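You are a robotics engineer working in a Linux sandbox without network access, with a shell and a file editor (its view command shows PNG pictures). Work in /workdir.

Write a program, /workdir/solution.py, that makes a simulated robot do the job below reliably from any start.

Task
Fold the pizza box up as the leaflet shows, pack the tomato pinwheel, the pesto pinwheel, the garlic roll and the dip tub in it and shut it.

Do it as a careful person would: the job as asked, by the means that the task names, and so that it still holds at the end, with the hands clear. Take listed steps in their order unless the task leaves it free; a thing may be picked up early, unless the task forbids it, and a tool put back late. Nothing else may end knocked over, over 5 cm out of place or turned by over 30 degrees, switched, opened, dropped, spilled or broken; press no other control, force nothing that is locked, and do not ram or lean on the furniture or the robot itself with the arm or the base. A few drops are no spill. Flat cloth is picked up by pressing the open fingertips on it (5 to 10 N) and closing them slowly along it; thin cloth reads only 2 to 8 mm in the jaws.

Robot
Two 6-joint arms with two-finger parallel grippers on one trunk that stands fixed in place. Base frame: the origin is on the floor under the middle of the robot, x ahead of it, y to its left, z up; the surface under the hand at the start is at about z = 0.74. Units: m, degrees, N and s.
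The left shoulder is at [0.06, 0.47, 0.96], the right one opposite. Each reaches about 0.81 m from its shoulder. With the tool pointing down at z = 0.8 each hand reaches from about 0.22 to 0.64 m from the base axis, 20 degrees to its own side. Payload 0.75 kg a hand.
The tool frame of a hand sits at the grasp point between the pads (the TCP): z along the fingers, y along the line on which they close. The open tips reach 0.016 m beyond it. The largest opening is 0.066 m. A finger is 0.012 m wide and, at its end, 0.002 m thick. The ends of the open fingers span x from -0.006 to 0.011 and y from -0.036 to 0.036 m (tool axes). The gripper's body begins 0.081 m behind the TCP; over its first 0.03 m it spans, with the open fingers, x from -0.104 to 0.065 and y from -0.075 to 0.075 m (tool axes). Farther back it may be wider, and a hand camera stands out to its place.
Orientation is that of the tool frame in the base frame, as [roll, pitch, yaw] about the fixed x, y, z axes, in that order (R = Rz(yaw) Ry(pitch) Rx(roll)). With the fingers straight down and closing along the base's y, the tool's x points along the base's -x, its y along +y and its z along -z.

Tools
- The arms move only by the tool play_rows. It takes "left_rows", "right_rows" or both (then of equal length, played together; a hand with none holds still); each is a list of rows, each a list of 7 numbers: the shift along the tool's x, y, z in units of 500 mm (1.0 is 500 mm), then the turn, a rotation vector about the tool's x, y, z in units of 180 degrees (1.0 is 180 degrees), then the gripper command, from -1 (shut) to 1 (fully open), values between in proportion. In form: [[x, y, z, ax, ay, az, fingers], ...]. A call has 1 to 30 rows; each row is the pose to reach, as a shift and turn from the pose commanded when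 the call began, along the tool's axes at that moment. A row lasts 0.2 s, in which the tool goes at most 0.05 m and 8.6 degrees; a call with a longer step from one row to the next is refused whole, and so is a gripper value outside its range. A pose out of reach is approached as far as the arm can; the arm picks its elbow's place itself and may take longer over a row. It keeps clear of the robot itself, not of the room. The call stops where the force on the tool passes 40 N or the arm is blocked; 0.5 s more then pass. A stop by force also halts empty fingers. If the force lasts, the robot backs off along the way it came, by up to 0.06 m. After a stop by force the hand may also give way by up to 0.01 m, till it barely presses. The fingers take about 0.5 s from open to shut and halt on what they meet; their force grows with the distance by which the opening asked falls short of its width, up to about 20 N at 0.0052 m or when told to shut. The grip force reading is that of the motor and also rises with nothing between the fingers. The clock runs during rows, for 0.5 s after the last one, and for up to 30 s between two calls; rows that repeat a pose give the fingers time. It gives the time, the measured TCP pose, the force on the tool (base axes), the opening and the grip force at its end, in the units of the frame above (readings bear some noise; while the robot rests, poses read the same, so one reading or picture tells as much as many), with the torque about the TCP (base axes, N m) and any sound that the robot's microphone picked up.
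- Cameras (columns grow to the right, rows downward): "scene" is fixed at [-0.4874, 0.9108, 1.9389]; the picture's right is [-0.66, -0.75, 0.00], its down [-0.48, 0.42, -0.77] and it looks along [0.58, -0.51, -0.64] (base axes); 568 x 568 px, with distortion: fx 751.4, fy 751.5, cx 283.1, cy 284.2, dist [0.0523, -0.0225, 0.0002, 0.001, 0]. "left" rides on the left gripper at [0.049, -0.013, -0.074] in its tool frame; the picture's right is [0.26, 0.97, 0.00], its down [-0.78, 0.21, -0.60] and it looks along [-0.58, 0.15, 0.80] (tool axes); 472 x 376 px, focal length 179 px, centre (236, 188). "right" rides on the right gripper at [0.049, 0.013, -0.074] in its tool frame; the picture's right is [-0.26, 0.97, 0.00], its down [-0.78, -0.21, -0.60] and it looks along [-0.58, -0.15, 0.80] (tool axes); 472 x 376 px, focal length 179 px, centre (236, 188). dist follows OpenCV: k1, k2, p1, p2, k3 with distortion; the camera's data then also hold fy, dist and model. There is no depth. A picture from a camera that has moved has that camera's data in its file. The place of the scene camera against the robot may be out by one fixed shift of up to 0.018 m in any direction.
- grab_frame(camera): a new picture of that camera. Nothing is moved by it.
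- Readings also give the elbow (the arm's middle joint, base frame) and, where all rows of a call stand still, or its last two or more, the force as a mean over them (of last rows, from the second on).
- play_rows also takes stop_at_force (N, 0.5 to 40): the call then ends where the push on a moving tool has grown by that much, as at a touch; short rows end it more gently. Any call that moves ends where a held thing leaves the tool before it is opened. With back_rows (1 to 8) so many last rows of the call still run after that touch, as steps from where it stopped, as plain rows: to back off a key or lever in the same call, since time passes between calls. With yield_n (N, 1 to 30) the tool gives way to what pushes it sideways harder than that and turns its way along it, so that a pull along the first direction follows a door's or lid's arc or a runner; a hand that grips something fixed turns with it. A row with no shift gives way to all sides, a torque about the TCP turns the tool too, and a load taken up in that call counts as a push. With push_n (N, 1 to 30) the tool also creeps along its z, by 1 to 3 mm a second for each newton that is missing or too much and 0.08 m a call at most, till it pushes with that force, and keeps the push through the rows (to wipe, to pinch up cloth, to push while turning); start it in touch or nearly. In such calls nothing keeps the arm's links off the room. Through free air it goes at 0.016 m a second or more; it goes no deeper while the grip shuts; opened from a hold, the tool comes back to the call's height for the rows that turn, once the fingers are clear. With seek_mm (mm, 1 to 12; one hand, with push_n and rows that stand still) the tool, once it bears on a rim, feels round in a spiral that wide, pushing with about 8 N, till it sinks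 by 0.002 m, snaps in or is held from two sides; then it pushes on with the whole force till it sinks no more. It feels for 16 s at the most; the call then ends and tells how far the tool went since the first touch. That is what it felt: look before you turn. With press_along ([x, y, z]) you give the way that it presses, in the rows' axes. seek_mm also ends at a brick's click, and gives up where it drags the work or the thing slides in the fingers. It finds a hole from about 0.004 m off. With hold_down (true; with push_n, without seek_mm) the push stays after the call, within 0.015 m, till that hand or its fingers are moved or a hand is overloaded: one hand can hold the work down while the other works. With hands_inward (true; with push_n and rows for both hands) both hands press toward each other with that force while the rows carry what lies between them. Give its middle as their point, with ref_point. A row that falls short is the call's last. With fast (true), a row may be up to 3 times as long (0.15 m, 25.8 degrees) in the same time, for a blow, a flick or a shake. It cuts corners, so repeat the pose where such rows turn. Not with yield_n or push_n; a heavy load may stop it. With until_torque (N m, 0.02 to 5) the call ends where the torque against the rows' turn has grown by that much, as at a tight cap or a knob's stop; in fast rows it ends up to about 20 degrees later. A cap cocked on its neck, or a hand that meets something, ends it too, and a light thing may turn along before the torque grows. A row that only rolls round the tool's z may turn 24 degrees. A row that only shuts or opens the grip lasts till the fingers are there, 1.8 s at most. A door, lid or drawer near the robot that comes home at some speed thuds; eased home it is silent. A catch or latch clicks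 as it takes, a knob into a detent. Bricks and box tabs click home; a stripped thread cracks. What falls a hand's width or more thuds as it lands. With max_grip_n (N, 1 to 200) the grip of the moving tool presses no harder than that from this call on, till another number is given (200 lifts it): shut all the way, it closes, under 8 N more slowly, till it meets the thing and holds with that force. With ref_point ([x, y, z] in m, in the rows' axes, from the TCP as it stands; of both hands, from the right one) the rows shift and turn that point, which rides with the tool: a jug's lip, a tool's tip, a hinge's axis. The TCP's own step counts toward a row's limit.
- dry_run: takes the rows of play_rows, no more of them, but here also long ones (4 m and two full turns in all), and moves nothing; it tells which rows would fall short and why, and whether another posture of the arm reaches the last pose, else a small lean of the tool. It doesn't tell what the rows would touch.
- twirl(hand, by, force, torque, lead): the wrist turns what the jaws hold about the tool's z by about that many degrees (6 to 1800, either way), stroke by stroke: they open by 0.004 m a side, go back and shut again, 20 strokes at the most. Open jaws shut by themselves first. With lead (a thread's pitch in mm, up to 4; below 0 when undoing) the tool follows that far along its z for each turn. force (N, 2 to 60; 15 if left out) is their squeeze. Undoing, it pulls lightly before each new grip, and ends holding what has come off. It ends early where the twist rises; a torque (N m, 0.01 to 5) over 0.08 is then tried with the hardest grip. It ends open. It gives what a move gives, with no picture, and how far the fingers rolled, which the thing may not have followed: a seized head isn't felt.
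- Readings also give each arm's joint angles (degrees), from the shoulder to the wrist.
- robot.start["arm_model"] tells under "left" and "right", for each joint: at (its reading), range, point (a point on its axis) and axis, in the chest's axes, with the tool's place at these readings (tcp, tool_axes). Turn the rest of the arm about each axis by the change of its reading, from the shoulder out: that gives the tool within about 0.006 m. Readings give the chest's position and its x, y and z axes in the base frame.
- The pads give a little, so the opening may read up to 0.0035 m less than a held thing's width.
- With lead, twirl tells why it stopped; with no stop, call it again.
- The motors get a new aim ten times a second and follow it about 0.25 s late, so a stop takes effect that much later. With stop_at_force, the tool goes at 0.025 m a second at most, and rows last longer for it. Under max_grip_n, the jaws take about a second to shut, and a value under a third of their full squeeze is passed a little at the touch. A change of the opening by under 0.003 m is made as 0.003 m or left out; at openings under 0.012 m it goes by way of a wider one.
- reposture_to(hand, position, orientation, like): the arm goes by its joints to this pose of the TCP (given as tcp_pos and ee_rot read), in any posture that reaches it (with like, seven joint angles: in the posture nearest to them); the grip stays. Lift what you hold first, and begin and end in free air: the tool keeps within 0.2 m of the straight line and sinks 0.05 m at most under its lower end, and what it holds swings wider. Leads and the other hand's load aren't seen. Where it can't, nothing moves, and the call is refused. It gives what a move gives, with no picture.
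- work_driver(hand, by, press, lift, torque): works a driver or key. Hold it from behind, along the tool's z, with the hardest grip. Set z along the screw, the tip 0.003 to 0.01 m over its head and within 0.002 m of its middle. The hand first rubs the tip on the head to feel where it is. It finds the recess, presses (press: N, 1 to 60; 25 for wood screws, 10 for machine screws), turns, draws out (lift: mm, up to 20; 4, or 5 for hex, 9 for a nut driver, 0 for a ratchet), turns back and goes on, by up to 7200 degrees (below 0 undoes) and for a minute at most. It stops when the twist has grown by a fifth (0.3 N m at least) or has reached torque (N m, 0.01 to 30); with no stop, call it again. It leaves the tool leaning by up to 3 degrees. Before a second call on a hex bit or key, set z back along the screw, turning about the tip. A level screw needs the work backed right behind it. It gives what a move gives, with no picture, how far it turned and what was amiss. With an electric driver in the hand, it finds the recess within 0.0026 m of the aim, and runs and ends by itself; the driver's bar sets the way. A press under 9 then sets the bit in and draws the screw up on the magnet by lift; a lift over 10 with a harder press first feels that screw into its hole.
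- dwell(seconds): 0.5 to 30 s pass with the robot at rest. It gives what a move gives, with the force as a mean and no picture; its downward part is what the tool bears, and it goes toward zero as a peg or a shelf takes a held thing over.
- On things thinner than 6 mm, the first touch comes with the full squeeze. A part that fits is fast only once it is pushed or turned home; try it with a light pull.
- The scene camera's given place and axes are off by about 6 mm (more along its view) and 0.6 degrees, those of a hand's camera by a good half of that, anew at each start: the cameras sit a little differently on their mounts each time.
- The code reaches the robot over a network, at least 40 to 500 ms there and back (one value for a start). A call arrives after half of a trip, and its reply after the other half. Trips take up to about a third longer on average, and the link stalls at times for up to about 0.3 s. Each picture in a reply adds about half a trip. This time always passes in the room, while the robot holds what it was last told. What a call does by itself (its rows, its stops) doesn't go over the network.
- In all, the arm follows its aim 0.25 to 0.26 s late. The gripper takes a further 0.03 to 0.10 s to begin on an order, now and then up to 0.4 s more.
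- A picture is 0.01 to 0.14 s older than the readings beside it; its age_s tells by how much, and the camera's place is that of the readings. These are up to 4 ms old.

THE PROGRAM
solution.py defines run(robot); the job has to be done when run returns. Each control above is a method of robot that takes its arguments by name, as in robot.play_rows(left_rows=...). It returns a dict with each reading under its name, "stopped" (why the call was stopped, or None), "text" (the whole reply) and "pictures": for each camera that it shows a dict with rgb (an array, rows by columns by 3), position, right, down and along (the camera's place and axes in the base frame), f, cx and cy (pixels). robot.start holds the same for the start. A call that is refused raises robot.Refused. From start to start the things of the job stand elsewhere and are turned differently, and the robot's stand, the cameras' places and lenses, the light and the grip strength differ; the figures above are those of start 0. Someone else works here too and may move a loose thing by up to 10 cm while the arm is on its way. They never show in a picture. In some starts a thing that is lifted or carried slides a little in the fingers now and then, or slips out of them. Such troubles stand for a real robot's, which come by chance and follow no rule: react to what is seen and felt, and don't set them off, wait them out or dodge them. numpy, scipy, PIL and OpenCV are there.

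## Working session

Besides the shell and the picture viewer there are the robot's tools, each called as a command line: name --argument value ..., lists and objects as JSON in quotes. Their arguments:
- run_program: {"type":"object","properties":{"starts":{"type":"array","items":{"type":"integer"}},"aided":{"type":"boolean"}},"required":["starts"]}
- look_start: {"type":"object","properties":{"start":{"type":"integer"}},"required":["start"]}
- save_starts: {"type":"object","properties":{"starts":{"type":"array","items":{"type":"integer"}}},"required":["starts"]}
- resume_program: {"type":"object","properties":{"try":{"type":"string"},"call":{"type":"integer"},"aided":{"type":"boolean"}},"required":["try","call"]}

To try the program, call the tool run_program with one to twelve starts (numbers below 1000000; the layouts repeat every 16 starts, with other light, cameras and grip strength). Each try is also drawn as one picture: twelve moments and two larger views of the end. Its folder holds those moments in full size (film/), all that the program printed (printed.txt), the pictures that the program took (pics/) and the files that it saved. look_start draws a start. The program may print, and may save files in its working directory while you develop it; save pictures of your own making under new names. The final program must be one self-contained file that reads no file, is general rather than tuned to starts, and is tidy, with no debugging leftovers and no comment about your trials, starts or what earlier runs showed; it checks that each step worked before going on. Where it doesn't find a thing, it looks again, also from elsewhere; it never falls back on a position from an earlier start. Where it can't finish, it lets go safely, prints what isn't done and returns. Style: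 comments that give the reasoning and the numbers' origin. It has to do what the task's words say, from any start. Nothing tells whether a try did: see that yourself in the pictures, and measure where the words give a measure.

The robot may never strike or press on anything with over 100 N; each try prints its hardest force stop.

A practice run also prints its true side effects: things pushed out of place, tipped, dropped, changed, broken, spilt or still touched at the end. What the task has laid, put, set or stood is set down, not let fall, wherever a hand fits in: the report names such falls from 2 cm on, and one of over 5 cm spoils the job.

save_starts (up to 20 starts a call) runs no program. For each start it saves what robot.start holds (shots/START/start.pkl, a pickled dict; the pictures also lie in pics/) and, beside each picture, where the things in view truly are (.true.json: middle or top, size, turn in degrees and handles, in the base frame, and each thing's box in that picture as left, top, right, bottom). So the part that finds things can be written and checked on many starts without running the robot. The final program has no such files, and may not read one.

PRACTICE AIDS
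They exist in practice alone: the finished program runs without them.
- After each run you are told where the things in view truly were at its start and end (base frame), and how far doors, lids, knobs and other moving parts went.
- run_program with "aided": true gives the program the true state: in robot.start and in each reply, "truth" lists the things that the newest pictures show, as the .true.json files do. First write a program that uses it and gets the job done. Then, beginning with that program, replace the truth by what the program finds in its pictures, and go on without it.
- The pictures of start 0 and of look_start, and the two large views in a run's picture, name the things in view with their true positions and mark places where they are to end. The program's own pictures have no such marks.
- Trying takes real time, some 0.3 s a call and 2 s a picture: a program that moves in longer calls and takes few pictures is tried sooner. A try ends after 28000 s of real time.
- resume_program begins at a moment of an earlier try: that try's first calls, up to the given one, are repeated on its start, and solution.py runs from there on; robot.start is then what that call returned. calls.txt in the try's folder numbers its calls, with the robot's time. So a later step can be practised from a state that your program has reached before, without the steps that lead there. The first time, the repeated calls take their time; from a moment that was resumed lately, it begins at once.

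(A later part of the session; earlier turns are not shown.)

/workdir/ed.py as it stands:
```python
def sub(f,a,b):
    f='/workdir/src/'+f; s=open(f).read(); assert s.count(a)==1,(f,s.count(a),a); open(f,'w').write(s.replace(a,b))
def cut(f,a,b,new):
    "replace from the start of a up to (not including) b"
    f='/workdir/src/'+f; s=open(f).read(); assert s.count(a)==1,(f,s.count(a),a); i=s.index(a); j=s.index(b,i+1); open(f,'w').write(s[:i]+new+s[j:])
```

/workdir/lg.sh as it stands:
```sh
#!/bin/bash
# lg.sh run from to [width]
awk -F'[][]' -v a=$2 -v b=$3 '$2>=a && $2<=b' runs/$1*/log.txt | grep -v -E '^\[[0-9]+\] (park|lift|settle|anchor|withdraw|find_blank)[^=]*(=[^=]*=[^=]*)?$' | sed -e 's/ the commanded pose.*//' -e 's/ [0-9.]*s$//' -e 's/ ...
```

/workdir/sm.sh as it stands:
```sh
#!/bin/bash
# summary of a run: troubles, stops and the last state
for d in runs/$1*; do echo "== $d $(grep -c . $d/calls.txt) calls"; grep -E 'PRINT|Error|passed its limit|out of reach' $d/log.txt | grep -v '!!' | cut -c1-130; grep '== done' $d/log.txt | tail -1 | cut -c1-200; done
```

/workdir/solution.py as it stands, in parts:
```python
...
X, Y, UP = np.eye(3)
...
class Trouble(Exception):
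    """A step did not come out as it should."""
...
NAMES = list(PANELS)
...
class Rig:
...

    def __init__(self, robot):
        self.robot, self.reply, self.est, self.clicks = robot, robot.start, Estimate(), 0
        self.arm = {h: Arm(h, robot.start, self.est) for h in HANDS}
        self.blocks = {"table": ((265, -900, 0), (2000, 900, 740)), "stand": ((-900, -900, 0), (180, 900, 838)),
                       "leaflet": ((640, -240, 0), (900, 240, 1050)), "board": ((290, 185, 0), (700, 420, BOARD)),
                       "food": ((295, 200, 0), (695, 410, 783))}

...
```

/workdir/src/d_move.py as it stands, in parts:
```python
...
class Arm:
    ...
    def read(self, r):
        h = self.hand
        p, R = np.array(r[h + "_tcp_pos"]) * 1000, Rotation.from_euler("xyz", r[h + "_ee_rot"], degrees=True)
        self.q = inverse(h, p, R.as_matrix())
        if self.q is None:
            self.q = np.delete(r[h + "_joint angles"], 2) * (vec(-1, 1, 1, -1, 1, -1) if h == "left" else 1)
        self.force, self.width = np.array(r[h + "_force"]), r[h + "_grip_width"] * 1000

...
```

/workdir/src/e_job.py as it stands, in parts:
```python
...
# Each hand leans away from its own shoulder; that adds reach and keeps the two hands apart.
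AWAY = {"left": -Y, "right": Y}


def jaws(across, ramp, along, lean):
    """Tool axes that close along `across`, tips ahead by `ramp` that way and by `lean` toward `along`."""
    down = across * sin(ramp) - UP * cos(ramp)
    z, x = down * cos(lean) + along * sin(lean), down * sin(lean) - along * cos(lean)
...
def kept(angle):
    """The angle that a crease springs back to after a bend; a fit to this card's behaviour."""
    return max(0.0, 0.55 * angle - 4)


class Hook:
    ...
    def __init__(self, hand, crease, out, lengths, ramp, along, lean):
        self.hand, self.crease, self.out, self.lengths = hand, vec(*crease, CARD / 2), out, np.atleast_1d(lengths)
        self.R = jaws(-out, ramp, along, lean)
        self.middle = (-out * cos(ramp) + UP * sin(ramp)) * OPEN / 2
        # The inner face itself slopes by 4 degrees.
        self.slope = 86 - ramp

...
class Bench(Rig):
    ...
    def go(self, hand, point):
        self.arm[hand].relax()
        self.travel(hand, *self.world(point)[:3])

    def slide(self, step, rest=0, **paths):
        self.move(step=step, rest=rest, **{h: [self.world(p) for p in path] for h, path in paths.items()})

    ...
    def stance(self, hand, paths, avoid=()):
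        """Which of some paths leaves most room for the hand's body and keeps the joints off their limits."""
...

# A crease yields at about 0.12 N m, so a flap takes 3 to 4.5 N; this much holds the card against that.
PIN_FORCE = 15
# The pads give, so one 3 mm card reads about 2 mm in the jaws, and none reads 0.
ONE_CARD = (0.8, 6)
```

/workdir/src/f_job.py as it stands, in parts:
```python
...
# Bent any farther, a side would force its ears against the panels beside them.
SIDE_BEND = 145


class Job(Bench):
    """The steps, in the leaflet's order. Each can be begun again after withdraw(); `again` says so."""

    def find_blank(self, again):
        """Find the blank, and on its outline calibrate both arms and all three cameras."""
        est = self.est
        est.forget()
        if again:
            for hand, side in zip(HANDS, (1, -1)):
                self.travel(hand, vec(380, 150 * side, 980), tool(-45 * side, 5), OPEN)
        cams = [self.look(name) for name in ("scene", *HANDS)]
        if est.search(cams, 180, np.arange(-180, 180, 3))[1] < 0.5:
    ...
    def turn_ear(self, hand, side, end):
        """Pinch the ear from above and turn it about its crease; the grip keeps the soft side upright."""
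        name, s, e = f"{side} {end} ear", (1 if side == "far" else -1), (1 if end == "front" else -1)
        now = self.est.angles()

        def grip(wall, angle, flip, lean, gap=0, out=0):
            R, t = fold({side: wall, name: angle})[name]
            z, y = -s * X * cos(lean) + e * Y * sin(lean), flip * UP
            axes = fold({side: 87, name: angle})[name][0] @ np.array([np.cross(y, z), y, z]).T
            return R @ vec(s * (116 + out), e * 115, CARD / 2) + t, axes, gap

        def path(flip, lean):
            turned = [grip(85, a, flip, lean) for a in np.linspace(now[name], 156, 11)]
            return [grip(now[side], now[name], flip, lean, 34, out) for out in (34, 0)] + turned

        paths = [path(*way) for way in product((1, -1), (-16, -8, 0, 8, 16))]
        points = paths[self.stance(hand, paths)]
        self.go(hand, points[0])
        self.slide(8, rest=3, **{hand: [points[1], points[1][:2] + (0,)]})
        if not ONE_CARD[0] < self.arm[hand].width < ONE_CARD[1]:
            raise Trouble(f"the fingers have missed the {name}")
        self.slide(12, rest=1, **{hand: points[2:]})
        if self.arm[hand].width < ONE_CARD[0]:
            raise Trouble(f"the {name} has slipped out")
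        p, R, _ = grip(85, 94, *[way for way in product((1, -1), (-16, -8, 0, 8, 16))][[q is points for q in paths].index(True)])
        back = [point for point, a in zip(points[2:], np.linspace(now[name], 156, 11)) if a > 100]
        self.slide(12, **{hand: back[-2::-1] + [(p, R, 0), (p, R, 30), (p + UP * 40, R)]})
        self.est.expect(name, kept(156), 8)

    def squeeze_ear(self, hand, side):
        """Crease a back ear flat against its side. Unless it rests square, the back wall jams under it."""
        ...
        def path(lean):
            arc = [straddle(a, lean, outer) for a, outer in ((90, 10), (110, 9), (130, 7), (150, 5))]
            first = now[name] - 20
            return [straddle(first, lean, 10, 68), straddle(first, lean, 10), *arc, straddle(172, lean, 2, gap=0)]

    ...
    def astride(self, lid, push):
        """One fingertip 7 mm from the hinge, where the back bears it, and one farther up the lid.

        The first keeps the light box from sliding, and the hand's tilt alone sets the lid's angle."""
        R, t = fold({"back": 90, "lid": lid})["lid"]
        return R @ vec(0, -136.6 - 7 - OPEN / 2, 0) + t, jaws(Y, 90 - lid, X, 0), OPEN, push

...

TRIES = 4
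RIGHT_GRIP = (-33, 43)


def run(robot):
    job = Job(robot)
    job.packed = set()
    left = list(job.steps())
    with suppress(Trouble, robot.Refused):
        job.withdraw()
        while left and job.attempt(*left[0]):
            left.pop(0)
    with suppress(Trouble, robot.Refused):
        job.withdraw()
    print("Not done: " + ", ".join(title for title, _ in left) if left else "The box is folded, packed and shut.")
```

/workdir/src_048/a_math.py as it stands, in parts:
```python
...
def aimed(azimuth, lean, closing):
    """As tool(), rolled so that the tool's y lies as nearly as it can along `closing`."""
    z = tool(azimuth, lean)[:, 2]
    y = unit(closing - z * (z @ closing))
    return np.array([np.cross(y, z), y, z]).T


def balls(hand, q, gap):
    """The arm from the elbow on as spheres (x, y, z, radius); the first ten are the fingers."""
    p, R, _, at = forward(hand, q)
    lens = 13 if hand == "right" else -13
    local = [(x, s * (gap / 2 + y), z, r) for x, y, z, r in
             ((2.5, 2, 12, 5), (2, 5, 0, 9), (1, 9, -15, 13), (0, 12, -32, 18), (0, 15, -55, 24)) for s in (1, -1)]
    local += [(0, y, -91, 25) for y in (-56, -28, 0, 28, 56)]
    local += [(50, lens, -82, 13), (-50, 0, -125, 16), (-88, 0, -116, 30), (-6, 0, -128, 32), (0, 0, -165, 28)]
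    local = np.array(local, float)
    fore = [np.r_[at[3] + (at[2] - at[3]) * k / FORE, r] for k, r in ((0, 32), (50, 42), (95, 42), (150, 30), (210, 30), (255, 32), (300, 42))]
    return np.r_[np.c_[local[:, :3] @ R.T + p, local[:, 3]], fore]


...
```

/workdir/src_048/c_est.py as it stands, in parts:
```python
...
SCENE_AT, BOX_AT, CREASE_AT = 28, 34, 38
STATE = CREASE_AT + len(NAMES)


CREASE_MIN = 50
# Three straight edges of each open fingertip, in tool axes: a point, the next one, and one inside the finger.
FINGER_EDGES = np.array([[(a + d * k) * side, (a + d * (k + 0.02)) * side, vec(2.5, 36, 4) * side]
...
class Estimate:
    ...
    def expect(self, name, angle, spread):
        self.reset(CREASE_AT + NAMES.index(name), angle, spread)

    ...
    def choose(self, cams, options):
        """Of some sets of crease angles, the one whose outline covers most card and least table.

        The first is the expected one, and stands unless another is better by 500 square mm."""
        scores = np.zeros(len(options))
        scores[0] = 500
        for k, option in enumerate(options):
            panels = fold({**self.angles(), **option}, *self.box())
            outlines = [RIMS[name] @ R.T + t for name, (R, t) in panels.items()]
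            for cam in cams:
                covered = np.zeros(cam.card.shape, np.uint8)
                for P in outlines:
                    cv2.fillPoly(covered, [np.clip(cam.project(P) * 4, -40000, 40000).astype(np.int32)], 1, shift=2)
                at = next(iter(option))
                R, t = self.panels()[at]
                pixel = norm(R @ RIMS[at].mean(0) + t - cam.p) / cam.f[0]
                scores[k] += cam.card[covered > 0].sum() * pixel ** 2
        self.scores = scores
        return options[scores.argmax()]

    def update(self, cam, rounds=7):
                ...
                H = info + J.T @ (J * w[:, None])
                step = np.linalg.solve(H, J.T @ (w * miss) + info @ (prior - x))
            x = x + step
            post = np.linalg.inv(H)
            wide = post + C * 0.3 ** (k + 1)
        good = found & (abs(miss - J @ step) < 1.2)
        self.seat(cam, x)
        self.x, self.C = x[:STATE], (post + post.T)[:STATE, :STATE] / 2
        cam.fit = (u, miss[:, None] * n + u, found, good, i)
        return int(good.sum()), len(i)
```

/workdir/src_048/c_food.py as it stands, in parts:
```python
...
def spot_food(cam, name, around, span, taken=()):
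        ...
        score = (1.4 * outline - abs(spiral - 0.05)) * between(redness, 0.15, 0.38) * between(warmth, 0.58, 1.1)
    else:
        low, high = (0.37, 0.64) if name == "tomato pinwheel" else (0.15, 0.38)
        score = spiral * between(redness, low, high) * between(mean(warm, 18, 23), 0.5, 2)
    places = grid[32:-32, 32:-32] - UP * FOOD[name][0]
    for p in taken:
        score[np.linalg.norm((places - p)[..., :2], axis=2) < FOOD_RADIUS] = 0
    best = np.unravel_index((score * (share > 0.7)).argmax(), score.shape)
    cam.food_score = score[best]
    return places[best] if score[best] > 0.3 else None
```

```bash
cd /workdir && python3 - <<'E'
from ed import *
sub('c_est.py','''        cam.fit = (u, miss[:, None] * n + u, found, good, i)
''','')
sub('c_est.py','''        self.scores = scores
''','')
sub('c_food.py','''    cam.food_score = score[best]
''','')
sub('c_est.py','''STATE = CREASE_AT + len(NAMES)


CREASE_MIN = 50
''','''STATE = CREASE_AT + len(NAMES)
# From this angle on a crease can stand against the table like a cut edge.
SHARP_CREASE = 50
''')
sub('c_est.py','CREASE_MIN','SHARP_CREASE')
sub('e_job.py','''# A crease yields at about 0.12 N m, so a flap takes 3 to 4.5 N; this much holds the card against that.
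PIN_FORCE = 15
# The pads give, so one 3 mm card reads about 2 mm in the jaws, and none reads 0.
ONE_CARD = (0.8, 6)
''','')
sub('e_job.py','''AWAY = {"left": -Y, "right": Y}
''','''AWAY = {"left": -Y, "right": Y}
# A crease yields at about 0.12 N m, so a flap takes 3 to 4.5 N; this much holds the card against that.
PIN_FORCE = 15
# The pads give, so one 3 mm card reads about 2 mm in the jaws, and none reads 0.
ONE_CARD = (0.8, 6)
''')
sub('f_job.py','''TRIES = 4
RIGHT_GRIP = (-33, 43)


def run(robot):
    job = Job(robot)
    job.packed = set()
''','''def run(robot):
    job = Job(robot)
''')
sub('f_job.py','''SIDE_BEND = 145
''','''SIDE_BEND = 145
# Where along the far side the right hand holds the box, and its lean: behind the front ear's reach.
RIGHT_GRIP = (-33, 43)
# How often a step is begun before the job is given up.
TRIES = 4
''')
sub('f_job.py','''    def find_blank(self, again):''','''    def __init__(self, robot):
        super().__init__(robot)
        self.packed = set()

    def find_blank(self, again):''')
cut('f_job.py','''        def path(flip, lean):
            turned''','''        self.est.expect(name, kept(156), 8)''','''        def path(flip, lean):
            turned = [grip(85, a, flip, lean) for a in angles]
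            return [grip(now[side], now[name], flip, lean, 34, out) for out in (34, 0)] + turned

        angles, ways = np.linspace(now[name], 156, 11), list(product((1, -1), (-16, -8, 0, 8, 16)))
        way = ways[self.stance(hand, [path(*way) for way in ways])]
        above, astride, *turned = path(*way)
        self.go(hand, above)
        self.slide(8, rest=3, **{hand: [astride, astride[:2] + (0,)]})
        if not ONE_CARD[0] < self.arm[hand].width < ONE_CARD[1]:
            raise Trouble(f"the fingers have missed the {name}")
        self.slide(12, rest=1, **{hand: turned})
        if self.arm[hand].width < ONE_CARD[0]:
            raise Trouble(f"the {name} has slipped out")
        # Let go only near where the ear comes to rest, so that it doesn't spring against the finger.
        p, R, _ = grip(85, 94, *way)
        back = [point for point, a in zip(turned, angles) if a > 100]
        self.slide(12, **{hand: back[-2::-1] + [(p, R, 0), (p, R, 30), (p + UP * 40, R)]})
''')
E
grep -n "aimed(\|SLOT\|cam.rgb\|\.rgb\|self.force\|\.force" src/[a-f]*.py | head -20; python3 build.py && OMP_NUM_THREADS=1 python3 off.py 2>&1 | tail -40; python3 -m pyflakes solution.py 2>&1 | head
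```

```text
src/a_math.py:128:def aimed(azimuth, lean, closing):
src/b_box.py:48:SLOT = [(26.8, 77), (26.8, 81.5), (63.2, 81.5), (63.2, 77)]
src/b_box.py:66:    rims = [(n, PANELS[n][3]) for n in NAMES] + [("base", np.array(s)) for s in (SLOT, mirror(SLOT))]
src/c_est.py:8:        self.name, self.q, self.rgb = name, q, np.asarray(pic["rgb"])
src/c_est.py:14:        im = cv2.GaussianBlur(self.rgb.astype(np.float32), (0, 0), 0.7)
src/d_move.py:38:        self.force, self.width = np.array(r[h + "_force"]), r[h + "_grip_width"] * 1000
   l seat_tabs<lock_front 7 [-59  56  56  16  64 -80] arm 72 body-box=7
   l seat_tabs<lock_front 6 [-59  61  46  16  74 -78] arm 63 body-box=10
   l seat_tabs<lock_front 9 [-57  47  76  16  40 -84] arm 63 body-box=0
   l seat_tabs<lock_front 9 [-59  60  48  16  72 -79] arm 65 body-box=-0
   l seat_tabs<lock_front 6 [-59  61  46  16  74 -78] arm 63 body-box=10
   l seat_tabs<lock_front 8 [-57  49  71  16  47 -83] arm 63 body-box=7
   l seat_tabs<lock_front 7 [-59  56  56  16  64 -80] arm 72 body-box=7
   l seat_tabs<lock_front 6 [-59  61  46  16  74 -78] arm 63 body-box=10
   l seat_tabs<lock_front 9 [-57  47  76  16  40 -84] arm 63 body-box=0
   l seat_tabs<lock_front 9 [-59  60  48  16  72 -79] arm 65 body-box=-0
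   l seat_tabs<lock_front 6 [-59  61  46  16  74 -78] arm 63 body-box=10
   l seat_tabs<lock_front 9 [-57  46  78  16  37 -85] arm 63 body-box=-3
   l seat_tabs<lock_front 10 [-59  62  44  17  76 -78] arm 61 body-box=-3
   l seat_tabs<lock_front 13 [-59  50  54  15  72 -78] arm 51 body-box=9
   TROUBLE the tabs haven't clicked
   l roll_front<lock_front 25 [-46  44  95 -59  19  -8] arm 108 body-box=0 q4=18
   l roll_front<lock_front 11 [-53  61  45   0  74 -68] arm 59 body-box=4
   l seat_tabs<lock_front 9 [-59  61  46  16  74 -78] arm 61 body-box=7
   l seat_tabs<lock_front 8 [-57  49  71  16  47 -83] arm 63 body-box=6
   l seat_tabs<lock_front 7 [-59  56  56  16  64 -80] arm 72 body-box=5
   l seat_tabs<lock_front 6 [-59  61  46  16  74 -78] arm 63 body-box=7
   l seat_tabs<lock_front 9 [-57  47  76  16  40 -84] arm 63 body-box=6
   l seat_tabs<lock_front 9 [-59  60  48  16  72 -79] arm 65 body-box=6
   l seat_tabs<lock_front 6 [-59  61  46  16  74 -78] arm 63 body-box=7
   l seat_tabs<lock_front 8 [-57  49  71  16  47 -83] arm 63 body-box=6
   l seat_tabs<lock_front 7 [-59  56  56  16  64 -80] arm 72 body-box=5
   l seat_tabs<lock_front 6 [-59  61  46  16  74 -78] arm 63 body-box=7
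   l seat_tabs<lock_front 9 [-57  47  76  16  40 -84] arm 63 body-box=6
   l seat_tabs<lock_front 9 [-59  60  48  16  72 -79] arm 65 body-box=6
   l seat_tabs<lock_front 6 [-59  61  46  16  74 -78] arm 63 body-box=7
   l seat_tabs<lock_front 9 [-57  46  78  16  37 -85] arm 63 body-box=6
   l seat_tabs<lock_front 10 [-59  62  44  17  76 -78] arm 61 body-box=6
   l seat_tabs<lock_front 13 [-59  50  54  15  72 -78] arm 51 body-box=7
Traceback (most recent call last):
  File "/workdir/off.py", line 54, in <module>
    if 'locking' in title: j.clicks=2; step(0)
                                       ~~~~^^^
  File "/workdir/src/f_job.py", line 287, in lock_front
    raise Trouble("the tabs haven't clicked")
lib.Trouble: the tabs haven't clicked
python3.13: No module named pyflakes
```

```bash
cd /workdir && python3 - <<'E'
from ed import *
cut('a_math.py','def aimed(azimuth','def balls(','')
sub('c_est.py','''        self.name, self.q, self.rgb = name, q, np.asarray(pic["rgb"])''','''        self.name, self.q = name, q''')
sub('c_est.py','self.rgb.astype(np.float32)','np.asarray(pic["rgb"], np.float32)')
sub('d_move.py','''        self.force, self.width = np.array(r[h + "_force"]), r[h + "_grip_width"] * 1000''','''        self.width = r[h + "_grip_width"] * 1000''')
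s=open('off.py').read()
s=s.replace("        if 'locking' in title: j.clicks=2; step(0)\n","        if 'locking' in title: j.clicks=2; step(1)\n")
open('off.py','w').write(s)
E
python3 build.py && OMP_NUM_THREADS=1 python3 off.py 2>&1 | grep -v '^   [lr] ' | tail -40
```

```text
the far side
the near side
the near back ear
the far back ear
the near front ear
the far front ear
raising the front wall
locking the front wall
   TROUBLE the tabs haven't clicked
floating the lid
the near wing
the far wing
the flap
shutting the lid
2094
```

run_program --starts '[33,35,38,39]' --aided true

```text
start 33: the program ran to its end; ended at 855 s after 398 calls; force stops 0; side effects: none; picture: runs/056_start33/film.png
truly, at the start (base frame, m): pizza box middle [0.445, -0.038, 0.741], turned 170.0 degrees; tomato pinwheel middle [0.37, 0.253, 0.764], turned -40.0 degrees; pizza box inside top [0.445, -0.04, 0.743], turned 170.0 degrees; pesto pinwheel middle [0.404, 0.334, 0.764], turned 90.0 degrees; garlic roll middle [0.483, 0.295, 0.767], turned -70.0 degrees; dip tub middle [0.515, 0.375, 0.767], turned -70.0 degrees; serving board middle [0.442, 0.314, 0.746], turned -70.0 degrees; pizza box right side middle [0.341, -0.019, 0.741], turned to 0.0 degrees (shut 90.0, open 0.0); pizza box right back ear middle [0.321, -0.128, 0.741], turned to 0.0 degrees (shut 90.0, open 0.0); pizza box right front ear middle [0.361, 0.092, 0.741], turned to -0.0 degrees (shut 90.0, open 0.0); pizza box back wall middle [0.425, -0.148, 0.741], turned to -0.0 degrees (shut 90.0, open 0.0); pizza box front wall middle [0.466, 0.072, 0.741], turned to -0.0 degrees (shut 90.0, open 0.0); pizza box wall top middle [0.471, 0.1, 0.741], turned to -0.0 degrees (shut 90.0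, open 0.0); pizza box left side middle [0.55, -0.058, 0.741], turned to 0.0 degrees (shut 90.0, open 0.0); pizza box inner wall middle [0.476, 0.127, 0.741], turned to 0.0 degrees (shut 90.0, open 0.0); pizza box right lid wing middle [0.31, -0.239, 0.741], turned to 0.0 degrees (shut 90.0, open 0.0)
truly, at the end (base frame, m): pizza box middle [0.4, -0.021, 0.741], turned -176.0 degrees; pizza box inside top [0.4, -0.023, 0.743], turned -176.0 degrees; serving board middle [0.442, 0.314, 0.746], turned -70.0 degrees; pizza box right back ear middle [0.352, -0.108, 0.767], turned to 91.2 degrees (shut 90.0, open 0.0); pizza box back wall middle [0.406, -0.109, 0.767], turned to 87.6 degrees (shut 90.0, open 0.0); pizza box wall top middle [0.394, 0.062, 0.792], turned to 88.4 degrees (shut 90.0, open 0.0); pizza box front wall middle [0.394, 0.065, 0.767], turned to 89.4 degrees (shut 90.0, open 0.0); pizza box lid flap middle [0.395, 0.054, 0.772], turned to 87.5 degrees (shut 90.0, open 0.0); pizza box lid middle [0.401, -0.028, 0.792], turned to 92.1 degrees (shut 90.0, open 0.0); pizza box right lid wing middle [0.326, -0.03, 0.773], turned to 97.6 degrees (shut 90.0, open 0.0); pizza box right side middle [0.319, -0.027, 0.767], turned to 89.5 degrees (shut 90.0, open 0.0)
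truly, parts that move: pizza box right side turns from 90 (shut) to 0 (open) degrees: 0 at the start, -4.1 to 142.2 on the way, 89.5 at the end; pizza box right back ear turns from 90 (shut) to 0 (open) degrees: 0 at the start, -15.3 to 172 on the way, 91.2 at the end; pizza box right front ear turns from 90 (shut) to 0 (open) degrees: -0 at the start, -15.4 to 155.9 on the way, 89.6 at the end; pizza box back wall turns from 90 (shut) to 0 (open) degrees: -0 at the start, -0.9 to 90.6 on the way, 87.6 at the end; pizza box front wall turns from 90 (shut) to 0 (open) degrees: -0 at the start, -0 to 90.6 on the way, 89.4 at the end; pizza box wall top turns from 90 (shut) to 0 (open) degrees: -0 at the start, -0 to 91.1 on the way, 88.4 at the end; pizza box left side turns from 90 (shut) to 0 (open) degrees: 0 at the start, 0 to 140.5 on the way, 89.5 at the end; pizza box inner wall turns from 90 (shut) to 0 (open) degrees: 0 at the start, 0 to 111 on the way, 90.8 at the end
[398] The box is folded, packed and shut.

start 35: the program ran to its end; ended at 992 s after 408 calls; force stops 0; side effects: none; picture: runs/056_start35/film.png
truly, at the start (base frame, m): pizza box middle [0.412, -0.002, 0.741], turned 151.0 degrees; tomato pinwheel middle [0.387, 0.252, 0.764], turned -62.0 degrees; pizza box inside top [0.411, -0.003, 0.743], turned 151.0 degrees; pesto pinwheel middle [0.449, 0.314, 0.764], turned 68.0 degrees; garlic roll middle [0.507, 0.248, 0.767], turned -92.0 degrees; dip tub middle [0.567, 0.31, 0.767], turned -92.0 degrees; serving board middle [0.476, 0.281, 0.746], turned -92.0 degrees; pizza box right back ear middle [0.265, -0.047, 0.741], turned to 0.0 degrees (shut 90.0, open 0.0); pizza box right side middle [0.319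, 0.051, 0.741], turned to -0.0 degrees (shut 90.0, open 0.0); pizza box back wall middle [0.357, -0.099, 0.741], turned to -0.0 degrees (shut 90.0, open 0.0); pizza box right lid wing middle [0.219, -0.148, 0.741], turned to 0.0 degrees (shut 90.0, open 0.0); pizza box lid middle [0.305, -0.192, 0.741], turned to -0.0 degrees (shut 90.0, open 0.0); pizza box right front ear middle [0.374, 0.149, 0.741], turned to -0.0 degrees (shut 90.0, open 0.0); pizza box left back ear middle [0.45, -0.151, 0.741], turned to 0.0 degrees (shut 90.0, open 0.0); pizza box front wall middle [0.467, 0.096, 0.741], turned to -0.0 degrees (shut 90.0, open 0.0); pizza box left side middle [0.505, -0.054, 0.741], turned to -0.0 degrees (shut 90.0, open 0.0)
truly, at the end (base frame, m): pizza box middle [0.397, -0.025, 0.741], turned -175.0 degrees; pizza box inside top [0.398, -0.027, 0.743], turned -175.0 degrees; serving board middle [0.476, 0.281, 0.746], turned -92.0 degrees; pizza box right back ear middle [0.351, -0.112, 0.767], turned to 90.2 degrees (shut 90.0, open 0.0); pizza box back wall middle [0.405, -0.112, 0.767], turned to 87.7 degrees (shut 90.0, open 0.0); pizza box wall top middle [0.391, 0.058, 0.792], turned to 88.7 degrees (shut 90.0, open 0.0); pizza box front wall middle [0.39, 0.062, 0.767], turned to 89.4 degrees (shut 90.0, open 0.0); pizza box lid flap middle [0.391, 0.05, 0.771], turned to 87.5 degrees (shut 90.0, open 0.0); pizza box lid middle [0.398, -0.032, 0.792], turned to 92.2 degrees (shut 90.0, open 0.0); pizza box right lid wing middle [0.324, -0.035, 0.772], turned to 98.6 degrees (shut 90.0, open 0.0); pizza box right side middle [0.316, -0.031, 0.767], turned to 89.4 degrees (shut 90.0, open 0.0)
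truly, parts that move: pizza box right back ear turns from 90 (shut) to 0 (open) degrees: 0 at the start, -15.1 to 172 on the way, 90.2 at the end; pizza box right side turns from 90 (shut) to 0 (open) degrees: -0 at the start, -1.9 to 142 on the way, 89.4 at the end; pizza box back wall turns from 90 (shut) to 0 (open) degrees: -0 at the start, -0.8 to 90.5 on the way, 87.7 at the end; pizza box right lid wing turns from 90 (shut) to 0 (open) degrees: 0 at the start, 0 to 172 on the way, 98.6 at the end; pizza box lid turns from 90 (shut) to 0 (open) degrees: -0 at the start, -1.7 to 92.2 on the way, 92.2 at the end; pizza box right front ear turns from 90 (shut) to 0 (open) degrees: -0 at the start, -15.1 to 155.2 on the way, 89.6 at the end; pizza box left back ear turns from 90 (shut) to 0 (open) degrees: 0 at the start, -14.5 to 172 on the way, 92.6 at the end; pizza box front wall turns from 90 (shut) to 0 (open) degrees: -0 at the start, -0 to 90.6 on the way, 89.4 at the end
[408] The box is folded, packed and shut.

start 38: the program ran to its end; ended at 852 s after 356 calls; force stops 0; side effects: none; picture: runs/056_start38/film.png
truly, at the start (base frame, m): pizza box middle [0.475, -0.066, 0.741], turned -164.0 degrees; tomato pinwheel middle [0.419, 0.239, 0.764], turned -63.0 degrees; pizza box inside top [0.476, -0.068, 0.743], turned -164.0 degrees; pesto pinwheel middle [0.482, 0.299, 0.764], turned 67.0 degrees; garlic roll middle [0.539, 0.232, 0.767], turned -93.0 degrees; dip tub middle [0.6, 0.293, 0.767], turned -93.0 degrees; pizza box right front ear middle [0.341, 0.012, 0.741], turned to -0.0 degrees (shut 90.0, open 0.0); pizza box right side middle [0.373, -0.096, 0.741], turned to 0.0 degrees (shut 90.0, open 0.0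); pizza box front wall middle [0.444, 0.041, 0.741], turned to -0.0 degrees (shut 90.0, open 0.0); pizza box wall top middle [0.436, 0.069, 0.741], turned to -0.0 degrees (shut 90.0, open 0.0); pizza box inner wall middle [0.428, 0.095, 0.741], turned to 0.0 degrees (shut 90.0, open 0.0); serving board middle [0.508, 0.266, 0.746], turned -93.0 degrees; pizza box right back ear middle [0.404, -0.203, 0.741], turned to 0.0 degrees (shut 90.0, open 0.0); pizza box left front ear middle [0.546, 0.072, 0.741], turned to -0.0 degrees (shut 90.0, open 0.0); pizza box back wall middle [0.506, -0.173, 0.741], turned to -0.0 degrees (shut 90.0, open 0.0); pizza box left side middle [0.578, -0.036, 0.741], turned to 0.0 degrees (shut 90.0, open 0.0)
truly, at the end (base frame, m): pizza box middle [0.383, -0.088, 0.741], turned -165.0 degrees; tomato pinwheel middle [0.419, 0.239, 0.764], turned -63.0 degrees; pizza box inside top [0.383, -0.089, 0.743], turned -165.0 degrees; pesto pinwheel middle [0.482, 0.299, 0.764], turned 67.0 degrees; garlic roll middle [0.539, 0.232, 0.767], turned -93.0 degrees; dip tub middle [0.6, 0.293, 0.767], turned -93.0 degrees; pizza box right lid wing middle [0.346, -0.326, 0.742], turned to 0.5 degrees (shut 90.0, open 0.0); pizza box lid flap middle [0.464, -0.397, 0.742], turned to 0.2 degrees (shut 90.0, open 0.0); pizza box lid middle [0.438, -0.299, 0.742], turned to -0.5 degrees (shut 90.0, open 0.0); pizza box right back ear middle [0.35, -0.181, 0.768], turned to 93.4 degrees (shut 90.0, open 0.0); serving board middle [0.508, 0.266, 0.746], turned -93.0 degrees; pizza box back wall middle [0.411, -0.196, 0.742], turned to 0.4 degrees (shut 90.0, open 0.0); pizza box left lid wing middle [0.532, -0.277, 0.742], turned to 0.4 degrees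 (shut 90.0, open 0.0); pizza box left back ear middle [0.457, -0.153, 0.768], turned to 93.2 degrees (shut 90.0, open 0.0); pizza box right side middle [0.302, -0.109, 0.767], turned to 85.9 degrees (shut 90.0, open 0.0); pizza box left side middle [0.463, -0.066, 0.767], turned to 85.8 degrees (shut 90.0, open 0.0)
truly, parts that move: pizza box right front ear turns from 90 (shut) to 0 (open) degrees: -0 at the start, -18 to 155.9 on the way, 84.7 at the end; pizza box right side turns from 90 (shut) to 0 (open) degrees: 0 at the start, -1.8 to 142.8 on the way, 85.9 at the end; pizza box front wall turns from 90 (shut) to 0 (open) degrees: -0 at the start, -0 to 91.2 on the way, 52.7 at the end; pizza box wall top turns from 90 (shut) to 0 (open) degrees: -0 at the start, -0 to 98.5 on the way, 51.3 at the end; pizza box inner wall turns from 90 (shut) to 0 (open) degrees: 0 at the start, 0 to 124.2 on the way, 63.6 at the end; pizza box right back ear turns from 90 (shut) to 0 (open) degrees: 0 at the start, -17.9 to 172 on the way, 93.4 at the end; pizza box left front ear turns from 90 (shut) to 0 (open) degrees: -0 at the start, -9.8 to 152.3 on the way, 85.2 at the end; pizza box back wall turns from 90 (shut) to 0 (open) degrees: -0 at the start, -1.6 to 15.1 on the way, 0.4 at the end
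[222] locking the front wall: the front wall has sprung back
[263] locking the front wall: the front wall has sprung back
[304] locking the front wall: the front wall has sprung back
[352] locking the front wall: the front wall has sprung back
[356] Not done: locking the front wall, floating the lid, the near wing, the far wing, the flap, packing the tomato pinwheel, packing the pesto pinwheel, packing the garlic roll, packing the dip tub, shutting the lid

start 39: the program ran to its end; ended at 1014 s after 431 calls; force stops 0; side effects: none; picture: runs/056_start39/film.png
truly, at the start (base frame, m): pizza box middle [0.43, -0.008, 0.741], turned 141.0 degrees; tomato pinwheel middle [0.336, 0.286, 0.764], turned -58.0 degrees; pizza box inside top [0.429, -0.01, 0.743], turned 141.0 degrees; pesto pinwheel middle [0.394, 0.352, 0.764], turned 72.0 degrees; garlic roll middle [0.456, 0.29, 0.767], turned -88.0 degrees; dip tub middle [0.512, 0.356, 0.767], turned -88.0 degrees; pizza box right back ear middle [0.277, -0.027, 0.741], turned to 0.0 degrees (shut 90.0, open 0.0); pizza box right side middle [0.348, 0.059, 0.741], turned to 0.0 degrees (shut 90.0, open 0.0); pizza box back wall middle [0.359, -0.095, 0.741], turned to -0.0 degrees (shut 90.0, open 0.0); pizza box right lid wing middle [0.215, -0.119, 0.741], turned to 0.0 degrees (shut 90.0, open 0.0); serving board middle [0.423, 0.321, 0.746], turned -88.0 degrees; pizza box lid middle [0.292, -0.177, 0.741], turned to -0.0 degrees (shut 90.0, open 0.0); pizza box right front ear middle [0.419, 0.146, 0.741], turned to -0.0 degrees (shut 90.0, open 0.0); pizza box left back ear middle [0.442, -0.162, 0.741], turned to 0.0 degrees (shut 90.0, open 0.0); pizza box left side middle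 [0.513, -0.076, 0.741], turned to -0.0 degrees (shut 90.0, open 0.0); pizza box front wall middle [0.501, 0.078, 0.741], turned to -0.0 degrees (shut 90.0, open 0.0)
truly, at the end (base frame, m): pizza box middle [0.39, -0.024, 0.741], turned -176.0 degrees; pizza box inside top [0.39, -0.026, 0.743], turned -176.0 degrees; serving board middle [0.423, 0.321, 0.746], turned -88.0 degrees; pizza box right back ear middle [0.342, -0.11, 0.767], turned to 91.0 degrees (shut 90.0, open 0.0); pizza box back wall middle [0.396, -0.111, 0.767], turned to 87.7 degrees (shut 90.0, open 0.0); pizza box wall top middle [0.384, 0.06, 0.792], turned to 89.9 degrees (shut 90.0, open 0.0); pizza box front wall middle [0.384, 0.063, 0.767], turned to 89.4 degrees (shut 90.0, open 0.0); pizza box lid flap middle [0.385, 0.051, 0.771], turned to 87.3 degrees (shut 90.0, open 0.0); pizza box lid middle [0.391, -0.031, 0.791], turned to 92.4 degrees (shut 90.0, open 0.0); pizza box right lid wing middle [0.316, -0.033, 0.772], turned to 98.2 degrees (shut 90.0, open 0.0); pizza box right side middle [0.309, -0.029, 0.767], turned to 89.3 degrees (shut 90.0, open 0.0)
truly, parts that move: pizza box right back ear turns from 90 (shut) to 0 (open) degrees: 0 at the start, -17.8 to 172 on the way, 91 at the end; pizza box right side turns from 90 (shut) to 0 (open) degrees: 0 at the start, -5.5 to 143.1 on the way, 89.3 at the end; pizza box back wall turns from 90 (shut) to 0 (open) degrees: -0 at the start, -1.1 to 90.6 on the way, 87.7 at the end; pizza box right lid wing turns from 90 (shut) to 0 (open) degrees: 0 at the start, 0 to 172 on the way, 98.2 at the end; pizza box lid turns from 90 (shut) to 0 (open) degrees: -0 at the start, -2.1 to 92.4 on the way, 92.4 at the end; pizza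 box right front ear turns from 90 (shut) to 0 (open) degrees: -0 at the start, -17.8 to 155.5 on the way, 89.6 at the end; pizza box left back ear turns from 90 (shut) to 0 (open) degrees: 0 at the start, -11.7 to 172 on the way, 93.1 at the end; pizza box left side turns from 90 (shut) to 0 (open) degrees: -0 at the start, -0 to 140.3 on the way, 89.4 at the end
[90] the far side: the blank doesn't follow the hands
[431] The box is folded, packed and shut.
```

```bash
cd /workdir && ./sm.sh 056; ./lg.sh 056_start38 185 270 170
```

```text
== runs/056_start33 398 calls
[398] PRINT The box is folded, packed and shut.
[394] == done shutting the lid t 837.4 front=89 top=88 inner=91 back=88 lid=92 flap=88 far=90 ffe=90 fbe=93 fw=95 near=90 nfe=90 nbe=91 nw=98
== runs/056_start35 408 calls
[408] PRINT The box is folded, packed and shut.
[404] == done shutting the lid t 972.2 front=89 top=89 inner=90 back=88 lid=92 flap=88 far=90 ffe=90 fbe=93 fw=99 near=89 nfe=90 nbe=90 nw=99
== runs/056_start38 356 calls
[222] PRINT locking the front wall: the front wall has sprung back
[263] PRINT locking the front wall: the front wall has sprung back
[304] PRINT locking the front wall: the front wall has sprung back
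[352] PRINT locking the front wall: the front wall has sprung back
[356] PRINT Not done: locking the front wall, floating the lid, the near wing, the far wing, the flap, packing the tomato pinwheel
[191] == done raising the front wall t 455.4 front=42 far=88 ffe=85 fbe=94 near=79 nfe=89 nbe=94
== runs/056_start39 431 calls
[90] PRINT the far side: the blank doesn't follow the hands
[431] PRINT The box is folded, packed and shut.
[427] == done shutting the lid t 994.8 front=89 top=90 inner=89 back=88 lid=92 flap=87 far=89 ffe=90 fbe=93 fw=93 near=89 nfe=90 nbe=92 nw=98
[185] raise_front l30 w=65.9 F=14 nfe=88 front=84 top=7 inner=6 ffe=89 
[186] raise_front l1 w=65.9 F=12 front=87 
[187] raise_front l25 w=65.9 F=9 front=43 top=1 inner=1 ffe=85 
[190]    survey est [ 410.1 -120.    15.1] err [-1.9  4.  -0.9] fbe=90/94 near=74/79 nfe=78/89 nbe=91/94
[191] == done raising the front wall t 455.4 front=42 far=88 ffe=85 fbe=94 near=79 nfe=89 nbe=94
[192] carry<lock_front r8 w=1.9 F=12 pizza=[386,-87,742,15] far=90 
[193] upright<lock_front r3 w=1.9 F=7  
[196]    survey est [385.1 -85.4  15.4] err [-0.9  1.6  0.4] fbe=90/94 near=74/79 nfe=78/89 nbe=91/94
[197] roll_front<lock_front l5 w=65.9 F=9  
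[198] roll_front<lock_front l30 w=65.9 F=8 front=75 ffe=89 
[199] roll_front<lock_front l19 w=65.9 F=12 nfe=95 front=91 top=33 inner=46 
[200] roll_front<lock_front l8 w=45.4 F=4 nfe=92 top=24 inner=93 ffe=92 !! stopped in row 8 (left hand): the held thing left the tool;
[201] anchor<roll_front near=82 
[202] anchor<roll_front top=28 
[203] roll_front<lock_front l4 w=32.6 F=21 nfe=90 top=33 inner=108 
[204] seat_tabs<lock_front l10 w=11.2 F=12 near=87 top=51 inner=124 
[205] seat_tabs<lock_front l8 w=10.6 F=16 top=57 inner=121 
[206] seat_tabs<lock_front l7 w=8.0 F=16 top=60 
[207] seat_tabs<lock_front l6 w=8.3 F=15 pizza=[387,-86,747,15] 
[208] seat_tabs<lock_front l9 w=13.1 F=17 pizza=[385,-84,743,15] top=56 
[209] seat_tabs<lock_front l9 w=9.0 F=16 top=60 
[210] seat_tabs<lock_front l6 w=9.0 F=8  
[211] seat_tabs<lock_front l8 w=10.2 F=20  
[212] seat_tabs<lock_front l7 w=8.3 F=14  
[213] seat_tabs<lock_front l6 w=8.6 F=6  
[214] seat_tabs<lock_front l9 w=13.1 F=18 top=56 
[215] seat_tabs<lock_front l9 w=9.0 F=15 top=60 
[216] seat_tabs<lock_front l6 w=9.0 F=9  
[217] seat_tabs<lock_front l9 w=14.7 F=16 top=55 
[218] seat_tabs<lock_front l10 w=9.3 F=18 top=60 
[219] seat_tabs<lock_front l13 w=30.1 F=6 nfe=83 near=80 front=52 top=34 inner=71 ffe=87 
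[222]    survey est [384.9 -84.6  15.3] err [-1.1  0.4  0.3] front=49/52 fbe=90/94 near=74/80 nfe=78/83
[222] PRINT locking the front wall: the front wall has sprung back
[224] withdraw<withdraw r14 w=21.8 F=6 ffe=82 far=78 
[229]    survey est [383.2 -85.4  14.6] err [-0.8  1.6  0.6] far=89/78 fbe=90/94 near=74/80 nfe=78/83
[230] pinch<grip_far r22 w=38.1 F=11  
[233]    survey est [383.2 -85.3  14.6] err [-0.8  1.7  0.6] far=89/78 fbe=90/94 near=74/80 nfe=78/83
[234] pinch<grip_far r12 w=1.9 F=11 ffe=86 far=89 
[235] carry<lock_front r2 w=1.9 F=11  
[236] upright<lock_front r3 w=1.9 F=11  
[239]    survey est [383.4 -85.6  15. ] err [-0.6  1.4  0. ] fbe=90/94 near=74/80 nfe=78/83
[240] roll_front<lock_front l15 w=65.9 F=7  
[241] roll_front<lock_front l30 w=65.9 F=9 pizza=[384,-88,741,15] nfe=114 near=84 front=79 ffe=89 
[242] roll_front<lock_front l8 w=65.9 F=15 nfe=125 near=92 front=86 inner=75 
[243] roll_front<lock_front l8 w=45.4 F=12 nfe=89 near=88 top=40 inner=90 
[244] roll_front<lock_front l4 w=30.4 F=13 top=46 inner=104 
[245] seat_tabs<lock_front l10 w=8.6 F=18 front=91 top=58 inner=121 
[246] seat_tabs<lock_front l8 w=10.6 F=17  
[247] seat_tabs<lock_front l7 w=8.3 F=17  
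[248] seat_tabs<lock_front l6 w=8.6 F=17 pizza=[384,-87,745,15] 
[249] seat_tabs<lock_front l9 w=13.1 F=19  
[250] seat_tabs<lock_front l9 w=9.0 F=14  
[251] seat_tabs<lock_front l6 w=8.6 F=19  
[252] seat_tabs<lock_front l8 w=10.2 F=19  
[253] seat_tabs<lock_front l7 w=8.3 F=13  
[254] seat_tabs<lock_front l6 w=8.6 F=6 back=3 
[255] seat_tabs<lock_front l9 w=12.5 F=19 back=-2 
[256] seat_tabs<lock_front l9 w=9.0 F=14  
[257] seat_tabs<lock_front l6 w=9.0 F=6  
[258] seat_tabs<lock_front l9 w=14.1 F=18 top=56 inner=119 
[259] seat_tabs<lock_front l10 w=9.3 F=16 top=60 
[260] seat_tabs<lock_front l13 w=30.4 F=4 nfe=83 near=80 front=52 top=34 inner=72 
[263]    survey est [383.2 -85.9  15. ] err [-0.8  3.1 -0. ] fbe=90/94 near=74/80 nfe=78/83
[263] PRINT locking the front wall: the front wall has sprung back
[265] withdraw<withdraw r13 w=21.8 F=6 ffe=82 far=78 
[270]    survey est [380.9 -88.9  14.8] err [-1.1  1.1 -0.2] far=88/78 fbe=90/94 near=74/80 nfe=78/83
```

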